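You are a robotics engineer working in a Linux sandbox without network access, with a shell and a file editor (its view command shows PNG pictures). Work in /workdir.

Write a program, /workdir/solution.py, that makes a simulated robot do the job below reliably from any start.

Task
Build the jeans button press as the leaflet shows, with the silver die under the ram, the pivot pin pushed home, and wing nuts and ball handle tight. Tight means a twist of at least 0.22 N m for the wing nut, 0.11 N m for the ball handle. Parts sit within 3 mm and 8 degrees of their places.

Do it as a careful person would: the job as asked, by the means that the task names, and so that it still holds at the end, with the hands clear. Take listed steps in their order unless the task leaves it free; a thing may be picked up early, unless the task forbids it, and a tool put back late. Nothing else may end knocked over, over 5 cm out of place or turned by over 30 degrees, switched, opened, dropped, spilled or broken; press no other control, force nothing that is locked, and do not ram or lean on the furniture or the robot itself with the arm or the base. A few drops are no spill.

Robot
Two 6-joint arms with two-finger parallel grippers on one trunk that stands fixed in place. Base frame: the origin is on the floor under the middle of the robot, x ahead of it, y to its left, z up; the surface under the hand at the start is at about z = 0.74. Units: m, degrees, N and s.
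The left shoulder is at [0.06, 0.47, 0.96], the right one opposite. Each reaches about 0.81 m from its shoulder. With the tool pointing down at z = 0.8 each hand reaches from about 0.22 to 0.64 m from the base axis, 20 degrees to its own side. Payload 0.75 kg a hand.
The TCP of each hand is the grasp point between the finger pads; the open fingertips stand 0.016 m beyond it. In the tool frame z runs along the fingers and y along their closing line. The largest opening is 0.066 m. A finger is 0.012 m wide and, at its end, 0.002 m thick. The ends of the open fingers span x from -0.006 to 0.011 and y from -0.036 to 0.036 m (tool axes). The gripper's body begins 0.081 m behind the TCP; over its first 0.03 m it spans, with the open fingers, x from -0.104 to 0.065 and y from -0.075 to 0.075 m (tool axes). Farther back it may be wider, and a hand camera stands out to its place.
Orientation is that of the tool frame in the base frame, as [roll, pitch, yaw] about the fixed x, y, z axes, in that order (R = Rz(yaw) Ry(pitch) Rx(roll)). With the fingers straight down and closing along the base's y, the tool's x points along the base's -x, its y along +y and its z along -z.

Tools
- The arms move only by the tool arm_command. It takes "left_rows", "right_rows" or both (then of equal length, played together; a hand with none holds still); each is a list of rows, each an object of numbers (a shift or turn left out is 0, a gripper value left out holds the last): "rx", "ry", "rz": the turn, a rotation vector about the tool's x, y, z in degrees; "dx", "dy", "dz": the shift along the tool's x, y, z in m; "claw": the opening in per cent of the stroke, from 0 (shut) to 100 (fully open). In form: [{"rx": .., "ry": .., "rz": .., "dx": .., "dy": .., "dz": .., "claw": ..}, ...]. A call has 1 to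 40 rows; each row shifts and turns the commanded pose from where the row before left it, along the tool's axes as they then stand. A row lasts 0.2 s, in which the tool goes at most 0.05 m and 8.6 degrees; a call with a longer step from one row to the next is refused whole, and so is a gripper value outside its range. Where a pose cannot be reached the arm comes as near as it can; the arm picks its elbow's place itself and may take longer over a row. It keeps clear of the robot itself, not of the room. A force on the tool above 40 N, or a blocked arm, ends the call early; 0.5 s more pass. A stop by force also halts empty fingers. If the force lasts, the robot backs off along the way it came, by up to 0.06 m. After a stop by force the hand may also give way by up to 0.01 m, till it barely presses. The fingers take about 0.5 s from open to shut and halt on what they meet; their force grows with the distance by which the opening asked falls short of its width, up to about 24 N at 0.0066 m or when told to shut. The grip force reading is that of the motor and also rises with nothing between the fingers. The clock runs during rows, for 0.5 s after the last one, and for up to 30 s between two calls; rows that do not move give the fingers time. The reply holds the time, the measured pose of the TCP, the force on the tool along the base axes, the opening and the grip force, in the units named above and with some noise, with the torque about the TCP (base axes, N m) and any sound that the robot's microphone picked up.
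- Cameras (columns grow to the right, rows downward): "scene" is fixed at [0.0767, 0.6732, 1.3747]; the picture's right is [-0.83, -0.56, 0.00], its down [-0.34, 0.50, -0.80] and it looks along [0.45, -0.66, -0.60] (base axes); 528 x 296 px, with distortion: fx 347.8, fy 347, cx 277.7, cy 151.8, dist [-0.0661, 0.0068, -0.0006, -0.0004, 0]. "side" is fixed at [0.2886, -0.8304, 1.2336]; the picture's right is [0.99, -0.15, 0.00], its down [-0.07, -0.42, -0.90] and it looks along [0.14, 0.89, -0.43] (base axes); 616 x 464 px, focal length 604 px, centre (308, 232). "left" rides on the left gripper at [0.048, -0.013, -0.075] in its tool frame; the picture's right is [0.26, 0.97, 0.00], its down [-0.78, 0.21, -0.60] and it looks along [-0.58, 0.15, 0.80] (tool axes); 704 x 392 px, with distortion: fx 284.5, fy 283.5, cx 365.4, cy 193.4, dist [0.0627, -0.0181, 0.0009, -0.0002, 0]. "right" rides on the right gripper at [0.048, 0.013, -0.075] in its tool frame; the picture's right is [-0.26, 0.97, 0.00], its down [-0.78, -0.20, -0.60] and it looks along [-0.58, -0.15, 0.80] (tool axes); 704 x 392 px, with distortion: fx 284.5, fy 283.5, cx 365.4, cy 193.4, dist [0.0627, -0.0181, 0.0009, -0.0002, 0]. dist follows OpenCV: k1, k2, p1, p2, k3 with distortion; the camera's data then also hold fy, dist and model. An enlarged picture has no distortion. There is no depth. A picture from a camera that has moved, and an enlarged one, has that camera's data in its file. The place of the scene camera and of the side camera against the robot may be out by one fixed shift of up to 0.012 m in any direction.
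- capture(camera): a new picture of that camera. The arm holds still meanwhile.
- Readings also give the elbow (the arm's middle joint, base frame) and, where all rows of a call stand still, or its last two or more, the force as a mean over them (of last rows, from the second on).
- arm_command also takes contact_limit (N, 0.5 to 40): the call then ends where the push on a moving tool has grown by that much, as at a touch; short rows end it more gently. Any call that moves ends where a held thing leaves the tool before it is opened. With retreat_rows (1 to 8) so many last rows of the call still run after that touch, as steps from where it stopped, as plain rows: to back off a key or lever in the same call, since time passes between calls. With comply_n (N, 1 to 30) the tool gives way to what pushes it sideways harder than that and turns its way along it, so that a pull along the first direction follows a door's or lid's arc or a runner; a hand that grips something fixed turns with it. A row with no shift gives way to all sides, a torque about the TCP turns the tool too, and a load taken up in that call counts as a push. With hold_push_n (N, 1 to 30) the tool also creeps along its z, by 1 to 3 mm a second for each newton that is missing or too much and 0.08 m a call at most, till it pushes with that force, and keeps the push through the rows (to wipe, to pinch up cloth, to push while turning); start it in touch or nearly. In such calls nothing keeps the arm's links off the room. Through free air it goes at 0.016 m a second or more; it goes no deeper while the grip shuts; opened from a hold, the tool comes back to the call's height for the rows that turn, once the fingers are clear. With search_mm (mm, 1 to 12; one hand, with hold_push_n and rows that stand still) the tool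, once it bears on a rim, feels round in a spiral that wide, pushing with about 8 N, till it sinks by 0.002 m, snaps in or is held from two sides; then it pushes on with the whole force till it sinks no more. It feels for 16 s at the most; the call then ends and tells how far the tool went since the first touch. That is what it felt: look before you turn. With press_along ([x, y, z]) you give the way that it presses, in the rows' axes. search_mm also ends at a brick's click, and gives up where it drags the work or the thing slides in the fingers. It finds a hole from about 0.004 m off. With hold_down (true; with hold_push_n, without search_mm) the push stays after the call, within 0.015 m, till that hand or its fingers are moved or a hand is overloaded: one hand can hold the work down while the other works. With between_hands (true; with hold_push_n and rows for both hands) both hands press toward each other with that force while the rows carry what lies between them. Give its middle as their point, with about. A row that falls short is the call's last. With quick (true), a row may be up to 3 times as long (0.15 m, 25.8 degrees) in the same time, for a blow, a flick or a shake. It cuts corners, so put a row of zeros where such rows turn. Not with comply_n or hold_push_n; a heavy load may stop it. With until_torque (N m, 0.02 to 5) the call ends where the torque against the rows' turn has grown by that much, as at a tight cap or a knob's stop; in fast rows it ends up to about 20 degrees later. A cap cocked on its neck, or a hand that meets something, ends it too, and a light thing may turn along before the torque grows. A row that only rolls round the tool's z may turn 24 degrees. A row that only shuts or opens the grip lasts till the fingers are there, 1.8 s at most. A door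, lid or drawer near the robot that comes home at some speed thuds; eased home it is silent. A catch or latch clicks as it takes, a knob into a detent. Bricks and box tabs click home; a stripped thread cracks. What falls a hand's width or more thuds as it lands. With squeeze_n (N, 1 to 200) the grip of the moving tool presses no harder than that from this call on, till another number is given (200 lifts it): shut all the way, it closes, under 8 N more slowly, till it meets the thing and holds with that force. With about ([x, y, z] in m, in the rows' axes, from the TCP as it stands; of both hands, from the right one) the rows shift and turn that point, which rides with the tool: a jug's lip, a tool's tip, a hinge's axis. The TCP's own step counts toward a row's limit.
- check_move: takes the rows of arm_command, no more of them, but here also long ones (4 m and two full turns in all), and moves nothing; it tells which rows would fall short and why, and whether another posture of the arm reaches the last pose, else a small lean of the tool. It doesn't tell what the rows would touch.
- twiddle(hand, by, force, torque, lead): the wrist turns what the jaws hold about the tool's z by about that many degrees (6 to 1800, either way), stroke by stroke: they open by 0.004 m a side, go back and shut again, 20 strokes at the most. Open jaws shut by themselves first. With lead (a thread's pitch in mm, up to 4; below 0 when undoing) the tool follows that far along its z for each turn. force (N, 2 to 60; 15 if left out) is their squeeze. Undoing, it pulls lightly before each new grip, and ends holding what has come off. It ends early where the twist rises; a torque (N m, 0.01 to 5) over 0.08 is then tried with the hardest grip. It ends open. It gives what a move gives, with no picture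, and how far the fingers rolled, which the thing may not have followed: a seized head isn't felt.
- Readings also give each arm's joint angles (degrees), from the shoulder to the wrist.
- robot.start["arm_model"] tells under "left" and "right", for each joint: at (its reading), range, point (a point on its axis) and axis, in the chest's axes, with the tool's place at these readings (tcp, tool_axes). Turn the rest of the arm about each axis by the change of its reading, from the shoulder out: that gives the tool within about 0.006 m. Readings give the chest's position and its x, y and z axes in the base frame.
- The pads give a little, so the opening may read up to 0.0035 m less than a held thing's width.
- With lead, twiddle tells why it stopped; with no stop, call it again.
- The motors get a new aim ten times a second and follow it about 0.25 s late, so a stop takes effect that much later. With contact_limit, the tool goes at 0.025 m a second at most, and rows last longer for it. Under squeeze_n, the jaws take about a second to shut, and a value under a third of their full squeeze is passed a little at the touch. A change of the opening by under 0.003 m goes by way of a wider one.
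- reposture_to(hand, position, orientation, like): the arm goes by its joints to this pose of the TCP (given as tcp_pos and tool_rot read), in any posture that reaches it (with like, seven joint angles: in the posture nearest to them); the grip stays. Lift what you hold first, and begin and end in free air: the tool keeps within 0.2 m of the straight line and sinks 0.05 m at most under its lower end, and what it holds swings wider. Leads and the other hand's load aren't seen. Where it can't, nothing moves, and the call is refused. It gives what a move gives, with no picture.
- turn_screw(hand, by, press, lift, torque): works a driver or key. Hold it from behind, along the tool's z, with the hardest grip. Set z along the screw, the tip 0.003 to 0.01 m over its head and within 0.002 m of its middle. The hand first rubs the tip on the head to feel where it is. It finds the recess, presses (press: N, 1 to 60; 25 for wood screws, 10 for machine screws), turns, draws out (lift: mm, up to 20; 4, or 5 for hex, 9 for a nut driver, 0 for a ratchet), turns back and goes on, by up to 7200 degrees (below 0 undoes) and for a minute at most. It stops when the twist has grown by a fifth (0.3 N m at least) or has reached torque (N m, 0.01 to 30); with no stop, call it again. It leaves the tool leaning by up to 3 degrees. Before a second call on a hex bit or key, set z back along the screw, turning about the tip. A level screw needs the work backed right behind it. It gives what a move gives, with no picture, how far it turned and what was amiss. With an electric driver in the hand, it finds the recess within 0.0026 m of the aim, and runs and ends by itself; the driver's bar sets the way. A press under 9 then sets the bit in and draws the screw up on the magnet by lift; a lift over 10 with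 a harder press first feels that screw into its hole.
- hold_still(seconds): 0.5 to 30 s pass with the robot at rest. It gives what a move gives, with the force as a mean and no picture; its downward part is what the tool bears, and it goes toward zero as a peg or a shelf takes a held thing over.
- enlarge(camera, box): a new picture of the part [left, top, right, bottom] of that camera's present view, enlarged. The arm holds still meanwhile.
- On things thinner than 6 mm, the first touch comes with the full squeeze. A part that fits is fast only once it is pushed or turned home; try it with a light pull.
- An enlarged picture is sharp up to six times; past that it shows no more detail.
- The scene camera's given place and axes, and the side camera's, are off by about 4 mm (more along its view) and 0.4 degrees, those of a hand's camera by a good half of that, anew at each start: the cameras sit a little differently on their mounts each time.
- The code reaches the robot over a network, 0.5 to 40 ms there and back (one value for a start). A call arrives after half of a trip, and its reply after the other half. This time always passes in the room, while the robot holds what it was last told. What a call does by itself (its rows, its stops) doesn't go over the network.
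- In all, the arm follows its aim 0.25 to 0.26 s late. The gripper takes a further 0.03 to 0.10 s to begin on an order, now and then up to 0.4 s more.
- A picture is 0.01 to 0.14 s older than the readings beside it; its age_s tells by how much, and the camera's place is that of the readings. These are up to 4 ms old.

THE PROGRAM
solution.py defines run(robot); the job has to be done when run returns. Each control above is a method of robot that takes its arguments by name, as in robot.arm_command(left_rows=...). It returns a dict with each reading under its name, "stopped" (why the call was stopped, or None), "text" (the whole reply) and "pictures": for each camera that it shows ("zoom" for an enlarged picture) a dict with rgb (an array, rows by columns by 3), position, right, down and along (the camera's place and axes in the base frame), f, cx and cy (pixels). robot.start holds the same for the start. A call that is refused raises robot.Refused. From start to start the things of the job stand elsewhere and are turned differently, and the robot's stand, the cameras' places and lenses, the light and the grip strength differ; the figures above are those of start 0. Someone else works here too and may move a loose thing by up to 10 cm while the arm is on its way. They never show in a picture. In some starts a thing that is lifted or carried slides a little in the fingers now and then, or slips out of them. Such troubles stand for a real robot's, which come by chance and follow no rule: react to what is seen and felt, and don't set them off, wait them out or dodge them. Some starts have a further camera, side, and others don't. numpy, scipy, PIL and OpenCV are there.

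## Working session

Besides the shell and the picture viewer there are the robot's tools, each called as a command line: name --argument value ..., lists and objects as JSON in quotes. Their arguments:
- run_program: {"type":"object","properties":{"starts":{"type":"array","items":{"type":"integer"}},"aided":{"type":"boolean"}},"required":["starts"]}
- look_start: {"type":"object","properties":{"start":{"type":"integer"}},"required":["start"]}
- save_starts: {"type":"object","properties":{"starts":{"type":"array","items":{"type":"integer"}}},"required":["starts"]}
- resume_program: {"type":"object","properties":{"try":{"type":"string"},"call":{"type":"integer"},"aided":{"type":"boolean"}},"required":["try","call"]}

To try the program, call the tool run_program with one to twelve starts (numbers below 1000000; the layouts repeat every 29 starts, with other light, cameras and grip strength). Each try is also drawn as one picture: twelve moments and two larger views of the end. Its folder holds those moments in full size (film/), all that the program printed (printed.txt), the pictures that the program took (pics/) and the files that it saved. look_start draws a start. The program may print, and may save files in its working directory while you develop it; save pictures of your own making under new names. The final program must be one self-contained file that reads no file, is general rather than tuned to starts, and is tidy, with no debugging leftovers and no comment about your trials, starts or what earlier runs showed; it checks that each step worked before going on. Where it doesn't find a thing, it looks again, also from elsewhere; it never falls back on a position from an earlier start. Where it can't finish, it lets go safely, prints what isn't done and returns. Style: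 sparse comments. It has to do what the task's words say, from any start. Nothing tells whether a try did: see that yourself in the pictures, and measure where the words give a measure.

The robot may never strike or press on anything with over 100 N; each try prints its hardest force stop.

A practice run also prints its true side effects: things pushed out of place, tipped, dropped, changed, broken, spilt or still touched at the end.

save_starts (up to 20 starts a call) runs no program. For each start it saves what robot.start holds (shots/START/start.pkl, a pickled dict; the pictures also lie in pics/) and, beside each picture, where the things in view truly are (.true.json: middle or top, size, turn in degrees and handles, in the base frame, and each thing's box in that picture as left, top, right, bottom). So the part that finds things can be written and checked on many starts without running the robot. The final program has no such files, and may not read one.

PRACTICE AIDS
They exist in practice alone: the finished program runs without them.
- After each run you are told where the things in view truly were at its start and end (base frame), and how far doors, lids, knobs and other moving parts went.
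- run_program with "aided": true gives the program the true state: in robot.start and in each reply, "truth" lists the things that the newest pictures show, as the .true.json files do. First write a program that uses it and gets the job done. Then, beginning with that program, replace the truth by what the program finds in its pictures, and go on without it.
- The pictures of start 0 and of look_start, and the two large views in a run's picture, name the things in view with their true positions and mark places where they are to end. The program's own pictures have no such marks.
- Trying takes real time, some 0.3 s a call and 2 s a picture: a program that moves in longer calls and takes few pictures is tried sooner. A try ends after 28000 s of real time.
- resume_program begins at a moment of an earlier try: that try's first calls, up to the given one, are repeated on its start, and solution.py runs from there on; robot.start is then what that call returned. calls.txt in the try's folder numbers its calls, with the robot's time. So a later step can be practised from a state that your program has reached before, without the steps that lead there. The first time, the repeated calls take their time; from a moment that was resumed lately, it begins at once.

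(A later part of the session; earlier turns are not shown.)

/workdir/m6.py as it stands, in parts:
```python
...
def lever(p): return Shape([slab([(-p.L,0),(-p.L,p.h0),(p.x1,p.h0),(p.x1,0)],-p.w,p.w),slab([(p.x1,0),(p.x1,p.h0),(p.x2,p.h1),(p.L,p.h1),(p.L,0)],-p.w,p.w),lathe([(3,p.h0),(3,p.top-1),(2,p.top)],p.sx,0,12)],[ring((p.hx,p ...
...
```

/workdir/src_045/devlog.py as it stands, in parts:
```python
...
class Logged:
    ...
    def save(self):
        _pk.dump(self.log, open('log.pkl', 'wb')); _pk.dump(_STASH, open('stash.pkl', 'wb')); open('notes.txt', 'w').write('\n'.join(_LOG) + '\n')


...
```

run_program --starts '[408,410,412,414,417,419,421,423,430,433]' --aided false

```text
start 408: the program ran to its end; ended at 1923 s after 1269 calls; force stops 0; side effects: none; picture: runs/046_start408/film.png
truly, at the start (base frame, m): press frame middle [0.593, -0.291, 0.831], turned 164.0 degrees; washer middle [0.322, 0.125, 0.755], turned -90.0 degrees; washer middle [0.322, 0.075, 0.755], turned -90.0 degrees; button die middle [0.504, 0.226, 0.759], turned 164.0 degrees; rivet die middle [0.329, 0.285, 0.759], turned -59.0 degrees; eyelet die middle [0.278, 0.059, 0.759], turned 173.0 degrees; return spring middle [0.565, 0.152, 0.759], turned -71.0 degrees; press ram middle [0.57, -0.096, 0.789], turned 41.0 degrees; press lever middle [0.384, 0.028, 0.756], turned -90.0 degrees; pivot pin middle [0.378, -0.16, 0.754], turned -90.0 degrees; wing nut middle [0.351, 0.209, 0.755], turned 70.0 degrees; wing nut middle [0.306, -0.248, 0.755], turned 68.0 degrees; ball handle middle [0.317, -0.303, 0.763], turned -42.0 degrees; press base middle [0.479, 0.03, 0.765], turned -90.0 degrees; grey project board middle [0.482, 0.03, 0.758],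 turned -90.0 degrees
truly, at the end (base frame, m): press frame middle [0.488, 0.021, 0.851], turned -93.0 degrees; washer middle [0.492, 0.107, 0.777], turned 84.0 degrees; washer middle [0.482, -0.063, 0.777], turned -95.0 degrees; button die middle [0.489, 0.051, 0.779], turned -95.0 degrees; rivet die middle [0.442, 0.074, 0.769], turned 162.0 degrees; eyelet die middle [0.439, 0.015, 0.769], turned 55.0 degrees; return spring middle [0.489, 0.052, 0.889], turned -143.0 degrees; press ram middle [0.489, 0.052, 0.871], turned 31.0 degrees; press lever middle [0.49, 0.061, 0.924], turned -94.0 degrees; pivot pin middle [0.477, -0.007, 0.924], turned -93.0 degrees; wing nut middle [0.492, 0.106, 0.787], turned -154.0 degrees; wing nut middle [0.482, -0.063, 0.787], turned 87.0 degrees; ball handle middle [0.495, 0.133, 0.94], turned -18.0 degrees
The press is built.

start 410: the program ran to its end; ended at 2042 s after 1492 calls; force stops 0; side effects: none; picture: runs/046_start410/film.png
truly, at the start (base frame, m): press frame middle [0.58, -0.312, 0.831], turned -165.0 degrees; washer middle [0.322, -0.025, 0.755], turned -90.0 degrees; washer middle [0.322, -0.075, 0.755], turned -90.0 degrees; button die middle [0.286, 0.006, 0.759], turned -108.0 degrees; rivet die middle [0.342, -0.11, 0.759], turned 119.0 degrees; eyelet die middle [0.559, 0.041, 0.759], turned -8.0 degrees; return spring middle [0.448, 0.067, 0.759], turned 140.0 degrees; press ram middle [0.656, -0.01, 0.789], turned 79.0 degrees; press lever middle [0.604, -0.112, 0.756], turned 124.0 degrees; pivot pin middle [0.378, -0.31, 0.754], turned -90.0 degrees; wing nut middle [0.438, -0.338, 0.755], turned -20.0 degrees; wing nut middle [0.331, -0.516, 0.749], turned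 -27.0 degrees; ball handle middle [0.373, -0.364, 0.763], turned -155.0 degrees; press base middle [0.479, -0.12, 0.765], turned -90.0 degrees; grey project board middle [0.482, -0.12, 0.758], turned -90.0 degrees
truly, at the end (base frame, m): press frame middle [0.491, -0.125, 0.851], turned -89.0 degrees; washer middle [0.49, -0.039, 0.777], turned 173.0 degrees; washer middle [0.492, -0.209, 0.777], turned 30.0 degrees; button die middle [0.491, -0.095, 0.779], turned 75.0 degrees; rivet die middle [0.442, -0.075, 0.769], turned -77.0 degrees; eyelet die middle [0.443, -0.134, 0.769], turned -72.0 degrees; return spring middle [0.491, -0.094, 0.889], turned 53.0 degrees; press ram middle [0.491, -0.095, 0.871], turned 78.0 degrees; press lever middle [0.491, -0.085, 0.924], turned -90.0 degrees; pivot pin middle [0.484, -0.154, 0.924], turned -90.0 degrees; wing nut middle [0.49, -0.039, 0.787], turned -177.0 degrees; wing nut middle [0.492, -0.209, 0.787], turned -55.0 degrees; ball handle middle [0.49, -0.013, 0.939], turned 115.0 degrees
The press is built.

start 412: the program ran to its end; ended at 1930 s after 1347 calls; force stops 0; side effects: none; picture: runs/046_start412/film.png
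truly, at the start (base frame, m): press frame middle [0.633, -0.218, 0.831], turned 99.0 degrees; washer middle [0.372, 0.125, 0.755], turned -90.0 degrees; washer middle [0.372, 0.075, 0.755], turned -90.0 degrees; button die middle [0.388, 0.394, 0.751], turned 180.0 degrees; rivet die middle [0.525, 0.24, 0.759], turned -104.0 degrees; eyelet die middle [0.659, 0.278, 0.759], turned 78.0 degrees; return spring middle [0.376, 0.291, 0.759], turned 113.0 degrees; press ram middle [0.33, 0.251, 0.789], turned -64.0 degrees; press lever middle [0.448, 0.104, 0.756], turned -92.0 degrees; pivot pin middle [0.428, -0.16, 0.754], turned -90.0 degrees; wing nut middle [0.344, -0.144, 0.755], turned 96.0 degrees; wing nut middle [0.547, -0.381, 0.749], turned -101.0 degrees; ball handle middle [0.538, -0.163, 0.763], turned 39.0 degrees; press base middle [0.529, 0.03, 0.765], turned -90.0 degrees; grey project board middle [0.532, 0.03, 0.758], turned -90.0 degrees
truly, at the end (base frame, m): press frame middle [0.541, 0.026, 0.851], turned -92.0 degrees; washer middle [0.542, 0.111, 0.777], turned 119.0 degrees; washer middle [0.539, -0.059, 0.777], turned -171.0 degrees; button die middle [0.542, 0.056, 0.779], turned 100.0 degrees; rivet die middle [0.493, 0.077, 0.769], turned -107.0 degrees; eyelet die middle [0.492, 0.017, 0.769], turned 63.0 degrees; return spring middle [0.542, 0.057, 0.889], turned -50.0 degrees; press ram middle [0.542, 0.057, 0.871], turned 127.0 degrees; press lever middle [0.542, 0.066, 0.924], turned -92.0 degrees; pivot pin middle [0.532, -0.002, 0.924], turned -89.0 degrees; wing nut middle [0.542, 0.11, 0.787], turned 117.0 degrees; wing nut middle [0.538, -0.059, 0.787], turned 62.0 degrees; ball handle middle [0.544, 0.138, 0.94],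 turned 100.0 degrees
setback: missed the hub of the wing nut
The press is built.

start 414: the program ran to its end; ended at 2318 s after 1486 calls; force stops 0; side effects: none; picture: runs/046_start414/film.png
truly, at the start (base frame, m): press frame middle [0.557, -0.352, 0.829], turned 26.0 degrees; washer middle [0.322, 0.125, 0.755], turned -90.0 degrees; washer middle [0.322, 0.075, 0.755], turned -90.0 degrees; button die middle [0.612, 0.085, 0.759], turned 177.0 degrees; rivet die middle [0.316, 0.225, 0.759], turned 114.0 degrees; eyelet die middle [0.598, 0.291, 0.759], turned -51.0 degrees; return spring middle [0.372, 0.369, 0.759], turned 37.0 degrees; press ram middle [0.598, 0.184, 0.789], turned -141.0 degrees; press lever middle [0.528, -0.144, 0.756], turned -179.0 degrees; pivot pin middle [0.378, -0.16, 0.754], turned -90.0 degrees; wing nut middle [0.339, -0.305, 0.755], turned -163.0 degrees; wing nut middle [0.574, -0.1, 0.755], turned -95.0 degrees; ball handle middle [0.284, -0.406, 0.755], turned 41.0 degrees; press base middle [0.479, 0.03, 0.765], turned -90.0 degrees; grey project board middle [0.482, 0.03, 0.758], turned -90.0 degrees
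truly, at the end (base frame, m): press frame middle [0.49, 0.027, 0.851], turned -92.0 degrees; washer middle [0.492, 0.112, 0.777], turned 119.0 degrees; washer middle [0.488, -0.059, 0.777], turned -85.0 degrees; button die middle [0.491, 0.057, 0.779], turned -154.0 degrees; rivet die middle [0.443, 0.078, 0.769], turned -37.0 degrees; eyelet die middle [0.442, 0.018, 0.769], turned 46.0 degrees; return spring middle [0.491, 0.058, 0.889], turned 167.0 degrees; press ram middle [0.492, 0.057, 0.871], turned -180.0 degrees; press lever middle [0.491, 0.067, 0.924], turned -92.0 degrees; pivot pin middle [0.482, -0.001, 0.924], turned -91.0 degrees; wing nut middle [0.488, -0.058, 0.787], turned 101.0 degrees; wing nut middle [0.492, 0.112, 0.787], turned 28.0 degrees; ball handle middle [0.493, 0.139, 0.94], turned 32.0 degrees
setback: the ball is not quite in its place
setback: the ball does not go in
The press is built.

start 417: the program ran to its end; ended at 1913 s after 1294 calls; force stops 0; side effects: none; picture: runs/046_start417/film.png
truly, at the start (base frame, m): press frame middle [0.449, -0.447, 0.831], turned -162.0 degrees; washer middle [0.322, -0.025, 0.755], turned -90.0 degrees; washer middle [0.322, -0.075, 0.755], turned -90.0 degrees; button die middle [0.426, 0.191, 0.757], turned -1.0 degrees; rivet die middle [0.372, 0.04, 0.759], turned -29.0 degrees; eyelet die middle [0.548, 0.23, 0.753], turned -140.0 degrees; return spring middle [0.604, -0.062, 0.759], turned -111.0 degrees; press ram middle [0.324, 0.144, 0.789], turned 67.0 degrees; press lever middle [0.351, -0.088, 0.756], turned -90.0 degrees; pivot pin middle [0.378, -0.31, 0.754], turned -90.0 degrees; wing nut middle [0.283, -0.175, 0.755], turned -115.0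 degrees; wing nut middle [0.289, -0.004, 0.755], turned -78.0 degrees; ball handle middle [0.307, -0.279, 0.763], turned 1.0 degrees; press base middle [0.479, -0.12, 0.765], turned -90.0 degrees; grey project board middle [0.482, -0.12, 0.758], turned -90.0 degrees
truly, at the end (base frame, m): press frame middle [0.492, -0.123, 0.851], turned -90.0 degrees; washer middle [0.491, -0.039, 0.777], turned 177.0 degrees; washer middle [0.491, -0.209, 0.777], turned 61.0 degrees; button die middle [0.492, -0.093, 0.779], turned -149.0 degrees; rivet die middle [0.443, -0.074, 0.769], turned -115.0 degrees; eyelet die middle [0.444, -0.134, 0.769], turned -173.0 degrees; return spring middle [0.492, -0.093, 0.889], turned -145.0 degrees; press ram middle [0.492, -0.093, 0.871], turned -5.0 degrees; press lever middle [0.492, -0.084, 0.924], turned -90.0 degrees; pivot pin middle [0.483, -0.152, 0.924], turned -90.0 degrees; wing nut middle [0.492, -0.209, 0.787], turned -54.0 degrees; wing nut middle [0.491, -0.039, 0.787], turned 61.0 degrees; ball handle middle [0.493, -0.012, 0.94], turned 178.0 degrees
setback: something is in the way
The press is built.

start 419: the program ran to its end; ended at 2301 s after 1674 calls; force stops 0; side effects: none; picture: runs/046_start419/film.png
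truly, at the start (base frame, m): press frame middle [0.591, -0.372, 0.831], turned -92.0 degrees; washer middle [0.322, -0.025, 0.755], turned -90.0 degrees; washer middle [0.322, -0.075, 0.755], turned -90.0 degrees; button die middle [0.396, 0.01, 0.759], turned 26.0 degrees; rivet die middle [0.383, 0.089, 0.759], turned 146.0 degrees; eyelet die middle [0.531, 0.245, 0.753], turned 112.0 degrees; return spring middle [0.581, 0.168, 0.759], turned -15.0 degrees; press ram middle [0.409, 0.267, 0.749], turned -1.0 degrees; press lever middle [0.384, -0.122, 0.756], turned -90.0 degrees; pivot pin middle [0.378, -0.31, 0.754], turned -90.0 degrees; wing nut middle [0.536, 0.116, 0.755], turned 176.0 degrees; wing nut middle [0.3, -0.296, 0.755], turned -42.0 degrees; ball handle middle [0.31, -0.205, 0.763], turned 41.0 degrees; press base middle [0.479, -0.12, 0.765], turned -90.0 degrees; grey project board middle [0.482, -0.12, 0.758], turned -90.0 degrees
truly, at the end (base frame, m): press frame middle [0.492, -0.125, 0.851], turned -90.0 degrees; washer middle [0.492, -0.041, 0.777], turned 179.0 degrees; washer middle [0.492, -0.211, 0.777], turned 95.0 degrees; button die middle [0.492, -0.095, 0.779], turned 26.0 degrees; rivet die middle [0.444, -0.075, 0.769], turned 71.0 degrees; eyelet die middle [0.443, -0.136, 0.769], turned 40.0 degrees; return spring middle [0.492, -0.094, 0.889], turned -5.0 degrees; press ram middle [0.492, -0.095, 0.871], turned -91.0 degrees; press lever middle [0.492, -0.085, 0.924], turned -90.0 degrees; pivot pin middle [0.483, -0.154, 0.924], turned -90.0 degrees; wing nut middle [0.492, -0.041, 0.787], turned -112.0 degrees; wing nut middle [0.491, -0.211, 0.787], turned -45.0 degrees; ball handle middle [0.492, -0.013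, 0.94], turned -58.0 degrees
setback: stopped in row 26 (left hand): the held thing left the tool; the commanded pose is now the measured one
setback: no way to bring the black die to its place
setback: no way to bring the black die to its place
setback: stopped in row 8 (left hand): the held thing left the tool; the commanded pose is now the measured one
setback: the spring is not where it was
The press is built.

start 421: the program ran to its end; ended at 2433 s after 1591 calls; force stops 0; side effects: none; picture: runs/046_start421/film.png
truly, at the start (base frame, m): press frame middle [0.514, -0.255, 0.829], turned 88.0 degrees; washer middle [0.322, 0.225, 0.755], turned -90.0 degrees; washer middle [0.322, 0.175, 0.755], turned -90.0 degrees; button die middle [0.648, 0.213, 0.759], turned -38.0 degrees; rivet die middle [0.571, 0.19, 0.759], turned -1.0 degrees; eyelet die middle [0.656, 0.265, 0.759], turned -24.0 degrees; return spring middle [0.402, 0.347, 0.759], turned 155.0 degrees; press ram middle [0.485, 0.353, 0.789], turned 24.0 degrees; press lever middle [0.284, 0.062, 0.756], turned 90.0 degrees; pivot pin middle [0.378, -0.06, 0.754], turned -90.0 degrees; wing nut middle [0.303, -0.232, 0.746], turned 175.0 degrees; wing nut middle [0.273, 0.214, 0.755], turned 59.0 degrees; ball handle middle [0.313, -0.091, 0.763], turned -61.0 degrees; press base middle [0.479, 0.13, 0.765], turned -90.0 degrees; grey project board middle [0.482, 0.13, 0.758], turned -90.0 degrees; button press leaflet middle [0.808, 0.181, 0.873], turned -92.0 degrees
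truly, at the end (base frame, m): press frame middle [0.505, 0.131, 0.851], turned -84.0 degrees; washer middle [0.495, 0.215, 0.777], turned 123.0 degrees; washer middle [0.515, 0.046, 0.777], turned 172.0 degrees; button die middle [0.502, 0.16, 0.779], turned -76.0 degrees; rivet die middle [0.451, 0.175, 0.769], turned 93.0 degrees; eyelet die middle [0.458, 0.114, 0.769], turned -2.0 degrees; return spring middle [0.501, 0.161, 0.889], turned -92.0 degrees; press ram middle [0.501, 0.161, 0.871], turned -145.0 degrees; press lever middle [0.5, 0.171, 0.924], turned -84.0 degrees; pivot pin middle [0.5, 0.102, 0.924], turned -75.0 degrees; wing nut middle [0.515, 0.046, 0.787], turned -96.0 degrees; wing nut middle [0.495, 0.215, 0.787], turned -147.0 degrees; ball handle middle [0.493, 0.242, 0.94], turned 159.0 degrees
setback: the ball is not in its place
setback: no way to bring the ball to its place
setback: the ball does not go in
setback: the ball has not stayed as it was put down
The press is built.

start 423: the program ran to its end; ended at 1874 s after 1437 calls; force stops 0; side effects: none; picture: runs/046_start423/film.png
truly, at the start (base frame, m): press frame middle [0.416, -0.494, 0.829], turned -169.0 degrees; washer middle [0.272, -0.025, 0.755], turned -90.0 degrees; washer middle [0.272, -0.075, 0.755], turned -90.0 degrees; button die middle [0.456, 0.192, 0.759], turned 172.0 degrees; rivet die middle [0.508, 0.143, 0.755], turned -88.0 degrees; eyelet die middle [0.528, 0.011, 0.759], turned 33.0 degrees; return spring middle [0.364, 0.079, 0.759], turned 153.0 degrees; press ram middle [0.592, -0.101, 0.789], turned -179.0 degrees; press lever middle [0.334, -0.122, 0.756], turned -90.0 degrees; pivot pin middle [0.328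, -0.31, 0.754], turned -90.0 degrees; wing nut middle [0.531, -0.187, 0.755], turned 17.0 degrees; wing nut middle [0.515, -0.242, 0.755], turned 154.0 degrees; ball handle middle [0.443, -0.337, 0.763], turned 44.0 degrees; press base middle [0.429, -0.12, 0.765], turned -90.0 degrees; grey project board middle [0.432, -0.12, 0.758], turned -90.0 degrees; button press leaflet middle [0.753, -0.056, 0.873], turned -90.0 degrees
truly, at the end (base frame, m): press frame middle [0.444, -0.123, 0.851], turned -89.0 degrees; washer middle [0.442, -0.039, 0.777], turned 134.0 degrees; washer middle [0.443, -0.209, 0.777], turned 121.0 degrees; button die middle [0.443, -0.094, 0.779], turned -100.0 degrees; rivet die middle [0.395, -0.075, 0.769], turned -146.0 degrees; eyelet die middle [0.395, -0.134, 0.769], turned 54.0 degrees; return spring middle [0.444, -0.093, 0.889], turned 52.0 degrees; press ram middle [0.444, -0.093, 0.871], turned -119.0 degrees; press lever middle [0.443, -0.084, 0.924], turned -89.0 degrees; pivot pin middle [0.436, -0.152, 0.924], turned -89.0 degrees; wing nut middle [0.443, -0.039, 0.787], turned -90.0 degrees; wing nut middle [0.444, -0.209, 0.787], turned -153.0 degrees; ball handle middle [0.442, -0.012, 0.94], turned -57.0 degrees
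The press is built.

start 430: the program ran to its end; ended at 1947 s after 1316 calls; force stops 1, the hardest at 40 N; side effects: none; picture: runs/046_start430/film.png
truly, at the start (base frame, m): press frame middle [0.474, -0.313, 0.831], turned 28.0 degrees; washer middle [0.322, 0.075, 0.755], turned -90.0 degrees; washer middle [0.322, 0.025, 0.755], turned -90.0 degrees; button die middle [0.652, 0.098, 0.759], turned 127.0 degrees; rivet die middle [0.372, 0.126, 0.759], turned -95.0 degrees; eyelet die middle [0.34, 0.262, 0.759], turned -99.0 degrees; return spring middle [0.43, 0.197, 0.759], turned 163.0 degrees; press ram middle [0.569, -0.104, 0.789], turned 174.0 degrees; press lever middle [0.575, 0.031, 0.756], turned 93.0 degrees; pivot pin middle [0.378, -0.21, 0.754], turned -90.0 degrees; wing nut middle [0.316, 0.154, 0.755], turned -65.0 degrees; wing nut middle [0.333, -0.4, 0.749], turned 31.0 degrees; ball handle middle [0.473, -0.19, 0.763], turned 36.0 degrees; press base middle [0.479, -0.02, 0.765], turned -90.0 degrees; grey project board middle [0.482, -0.02, 0.758], turned -90.0 degrees
truly, at the end (base frame, m): press frame middle [0.501, -0.019, 0.851], turned -87.0 degrees; washer middle [0.495, 0.066, 0.777], turned -79.0 degrees; washer middle [0.505, -0.104, 0.777], turned -73.0 degrees; button die middle [0.499, 0.011, 0.779], turned 147.0 degrees; rivet die middle [0.449, 0.028, 0.769], turned 99.0 degrees; eyelet die middle [0.453, -0.033, 0.769], turned 72.0 degrees; return spring middle [0.499, 0.012, 0.889], turned -60.0 degrees; press ram middle [0.499, 0.012, 0.871], turned 136.0 degrees; press lever middle [0.498, 0.021, 0.924], turned -87.0 degrees; pivot pin middle [0.494, -0.048, 0.924], turned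 -86.0 degrees; wing nut middle [0.495, 0.065, 0.787], turned 46.0 degrees; wing nut middle [0.505, -0.104, 0.787], turned -138.0 degrees; ball handle middle [0.494, 0.093, 0.939], turned -24.0 degrees
setback: stopped (right hand): the force on the tool passed its limit at 40 N (the readings are from after the stop); the commanded pose is now the measured one
The press is built.

start 433: the program ran to its end; ended at 1848 s after 1298 calls; force stops 0; side effects: none; picture: runs/046_start433/film.png
truly, at the start (base frame, m): press frame middle [0.46, -0.337, 0.831], turned 29.0 degrees; washer middle [0.322, 0.075, 0.755], turned -90.0 degrees; washer middle [0.322, 0.025, 0.755], turned -90.0 degrees; button die middle [0.66, 0.213, 0.759], turned 74.0 degrees; rivet die middle [0.612, 0.294, 0.759], turned -38.0 degrees; eyelet die middle [0.377, 0.12, 0.759], turned 70.0 degrees; return spring middle [0.499, 0.294, 0.759], turned -3.0 degrees; press ram middle [0.427, 0.169, 0.789], turned 59.0 degrees; press lever middle [0.384, -0.022, 0.756], turned -90.0 degrees; pivot pin middle [0.378, -0.21, 0.754], turned -90.0 degrees; wing nut middle [0.355, 0.228, 0.755], turned 156.0 degrees; wing nut middle [0.368, -0.173, 0.755], turned -1.0 degrees; ball handle middle [0.442, -0.185, 0.763], turned -116.0 degrees; press base middle [0.479, -0.02, 0.765], turned -90.0 degrees; grey project board middle [0.482, -0.02, 0.758], turned -90.0 degrees
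truly, at the end (base frame, m): press frame middle [0.491, -0.024, 0.851], turned -92.0 degrees; washer middle [0.494, 0.06, 0.777], turned 88.0 degrees; washer middle [0.487, -0.11, 0.777], turned -94.0 degrees; button die middle [0.491, 0.006, 0.779], turned 59.0 degrees; rivet die middle [0.444, 0.027, 0.769], turned -9.0 degrees; eyelet die middle [0.441, -0.033, 0.769], turned -24.0 degrees; return spring middle [0.492, 0.006, 0.889], turned 96.0 degrees; press ram middle [0.492, 0.006, 0.871], turned 127.0 degrees; press lever middle [0.492, 0.015, 0.924], turned -92.0 degrees; pivot pin middle [0.481, -0.053, 0.924], turned -92.0 degrees; wing nut middle [0.493, 0.06, 0.787], turned 38.0 degrees; wing nut middle [0.487, -0.11, 0.787], turned -69.0 degrees; ball handle middle [0.496, 0.087, 0.94], turned -180.0 degrees
setback: out of reach
The press is built.
```

```bash
cd /workdir; ls runs/046_start421 runs/046_start421/film; head -c 600 runs/046_start421/calls.txt; echo; tail -n 3 runs/046_start421/calls.txt | cut -c1-300; python - <<'E'
import numpy as np
# true end states: frame xy+yaw, washers, silver, brass, black, spring, ram, lever(+yaw), pin, nuts, ball
D={408:[(.488,.021,-93),(.492,.107),(.482,-.063),(.489,.051),(.442,.074),(.439,.015),(.489,.052),(.489,.052),(.49,.061),(.477,-.007),(.492,.106),(.482,-.063),(.495,.133)],
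410:[(.491,-.125,-89),(.49,-.039),(.492,-.209),(.491,-.095),(.442,-.075),(.443,-.134),(.491,-.094),(.491,-.095),(.491,-.085),(.484,-.154),(.49,-.039),(.492,-.209),(.49,-.013)],
412:[(.541,.026,-92),(.542,.111),(.539,-.059),(.542,.056),(.493,.077),(.492,.017),(.542,.057),(.542,.057),(.542,.066),(.532,-.002),(.542,.11),(.538,-.059),(.544,.138)],
414:[(.49,.027,-92),(.492,.112),(.488,-.059),(.491,.057),(.443,.078),(.442,.018),(.491,.058),(.492,.057),(.491,.067),(.482,-.001),(.492,.112),(.488,-.058),(.493,.139)],
417:[(.492,-.123,-90),(.491,-.039),(.491,-.209),(.492,-.093),(.443,-.074),(.444,-.134),(.492,-.093),(.492,-.093),(.492,-.084),(.483,-.152),(.491,-.039),(.492,-.209),(.493,-.012)],
419:[(.492,-.125,-90),(.492,-.041),(.492,-.211),(.492,-.095),(.444,-.075),(.443,-.136),(.492,-.094),(.492,-.095),(.492,-.085),(.483,-.154),(.492,-.041),(.491,-.211),(.492,-.013)],
421:[(.505,.131,-84),(.495,.215),(.515,.046),(.502,.16),(.451,.175),(.458,.114),(.501,.161),(.501,.161),(.5,.171),(.5,.102),(.495,.215),(.515,.046),(.493,.242)],
423:[(.444,-.123,-89),(.442,-.039),(.443,-.209),(.443,-.094),(.395,-.075),(.395,-.134),(.444,-.093),(.444,-.093),(.443,-.084),(.436,-.152),(.443,-.039),(.444,-.209),(.442,-.012)],
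430:[(.501,-.019,-87),(.495,.066),(.505,-.104),(.499,.011),(.449,.028),(.453,-.033),(.499,.012),(.499,.012),(.498,.021),(.494,-.048),(.495,.065),(.505,-.104),(.494,.093)],
433:[(.491,-.024,-92),(.494,.06),(.487,-.11),(.491,.006),(.444,.027),(.441,-.033),(.492,.006),(.492,.006),(.492,.015),(.481,-.053),(.493,.06),(.487,-.11),(.496,.087)]}
due=np.array([(-85,0),(85,0),(-30,0),(-50,-48),(10,-48),(-30.2,0),(-30.2,0),(-40.2,0),(28,17.6-25),(-85,0),(85,0),(-112.2,0)])
print('mm off: wash wash silver brass black spring ram lever pin nut nut ball')
for s,d in D.items():
    a=np.radians(d[0][2]); R=np.array([[np.cos(a),-np.sin(a)],[np.sin(a),np.cos(a)]])
    print(s,np.round(np.linalg.norm((np.array(d[1:])-d[0][:2])@R*1e3-due,axis=1),1))
E
python - <<'E'
from PIL import Image
import glob
ims=[]
for r in sorted(glob.glob('/workdir/runs/046_*')):
    im=Image.open(r+'/film.png'); w,h=im.size
    ims.append(im)
print(ims[0].size)
E
```

```text
runs/046_start421:
calls.txt
film
film.png
pics
printed.txt
solution.py

runs/046_start421/film:
00_0s.png
01_46s.png
02_150s.png
03_248s.png
04_399s.png
05_561s.png
06_867s.png
07_1128s.png
08_1388s.png
09_1720s.png
10_2012s.png
11_2433s.png
1 0.8 s reposture_to
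2 3.7 s arm_command
3 4.4 s reposture_to
4 8.2 s arm_command
5 8.2 s capture
6 11.1 s arm_command
7 11.2 s capture
8 11.2 s enlarge
9 11.2 s enlarge
10 13.2 s arm_command
11 13.2 s capture
12 13.2 s enlarge
13 13.2 s enlarge
14 15.4 s arm_command
15 15.4 s capture
16 15.4 s enlarge
17 15.4 s enlarge
18 18.3 s arm_command
19 18.3 s capture
20 18.4 s enlarge
21 18.4 s enlarge
22 20.7 s arm_command
23 20.8 s capture
24 20.8 s enlarge
25 20.8 s enlarge
26 24.7 s arm_command
27 24.8 s capture
28 24.8 s enlarge
29 24.8 s enlarge
30 33.4 s arm_command
31 34.5 s arm_command
32 34.
1589 2428.7 s enlarge
1590 2428.8 s enlarge
1591 2433.2 s arm_command
mm off: wash wash silver brass black spring ram lever pin nut nut ball
408 [1.2 1.8 0.6 0.9 1.6 1.  1.  0.2 2.2 0.5 1.8 1.1]
410 [1.1 1.1 0.5 0.9 1.8 1.  0.6 0.7 0.9 1.1 1.1 1. ]
412 [2.  1.  0.1 1.9 1.  0.8 0.8 0.4 0.7 2.2 0.1 0.9]
414 [1.  1.4 0.1 1.  0.8 0.8 1.  0.4 0.5 1.  1.  0.9]
417 [1.4 1.4 0.  1.4 1.  0.2 0.2 1.2 1.9 1.4 1.  1.6]
419 [1.  1.  0.  0.  1.4 0.8 0.2 0.2 1.9 1.  1.4 0.2]
421 [1.2 1.2 0.8 1.3 2.1 0.8 0.8 0.8 0.7 1.2 1.2 0.6]
423 [1.1 2.7 1.1 1.2 1.2 0.6 0.6 1.2 1.4 1.1 1.8 1.2]
430 [1.6 0.5 0.4 1.5 1.6 0.9 0.9 0.9 1.3 1.8 0.5 1.1]
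433 [0.9 1.5 1.  1.  1.8 0.2 0.2 1.2 2.1 1.4 1.5 1.6]
(1280, 1000)
```

View /workdir/runs/046_start421/film.png

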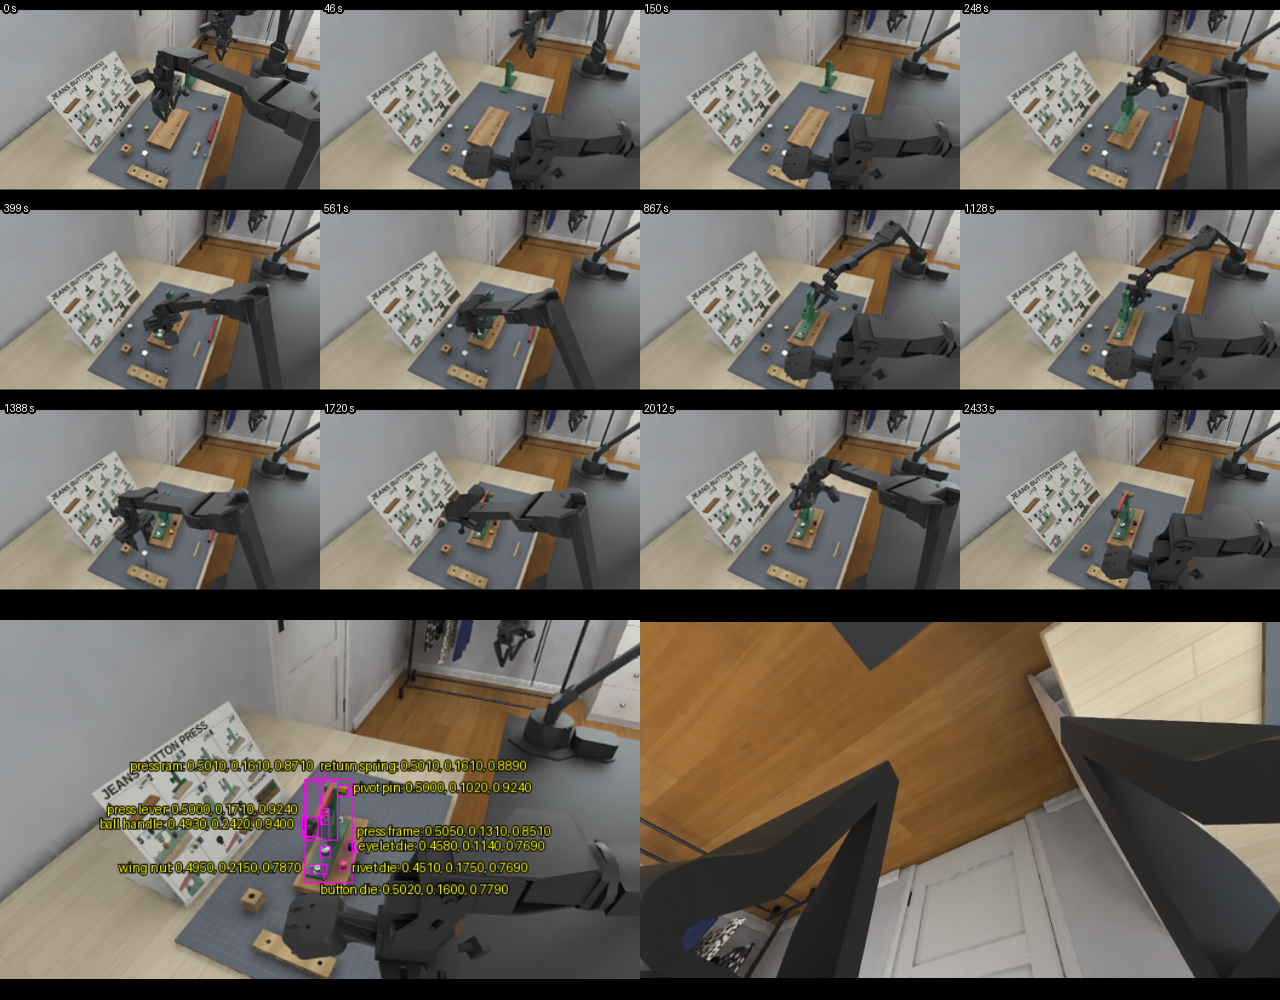

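```bash
cd /workdir; cmp solution.py runs/046_start421/solution.py && echo identical; python - <<'E'
from PIL import Image, ImageDraw
import glob,re,os
tiles=[]
for r in sorted(glob.glob('runs/046_*')):
    ps=sorted(glob.glob(r+'/pics/*.png')+glob.glob(r+'/pics/*.jpg'),key=lambda p:int(re.match(r'\d+',os.path.basename(p)).group()))
    whole=[p for p in ps if 'zoom' not in p] or ps
    im=Image.open(whole[-1]).convert('RGB').resize((400,223)); ImageDraw.Draw(im).text((4,4),r[-3:]+' '+os.path.basename(whole[-1]),fill='yellow'); tiles.append(im)
out=Image.new('RGB',(1600,669))
for k,t in enumerate(tiles): out.paste(t,(k%4*400,k//4*223))
out.save('tmp/ends.png')
E
```

```text
identical
```

View /workdir/tmp/ends.png

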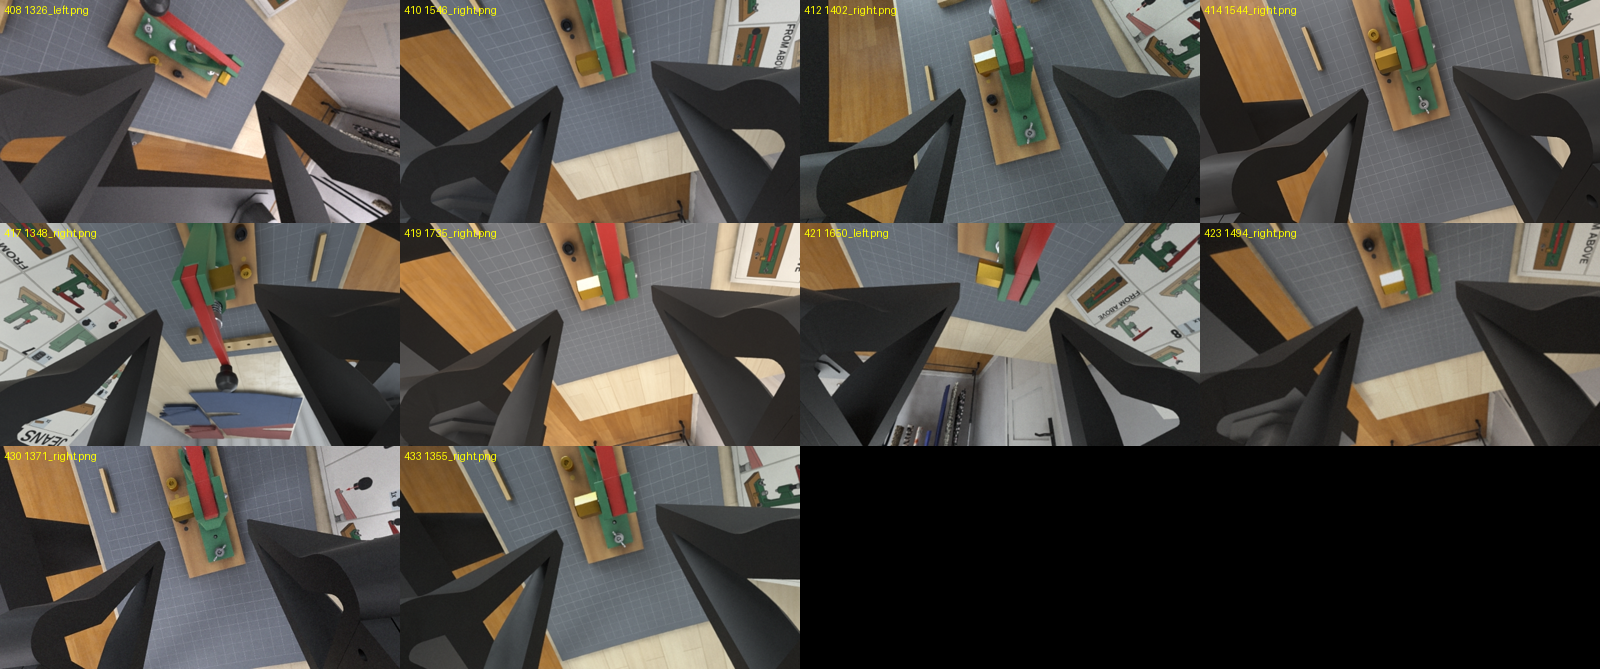

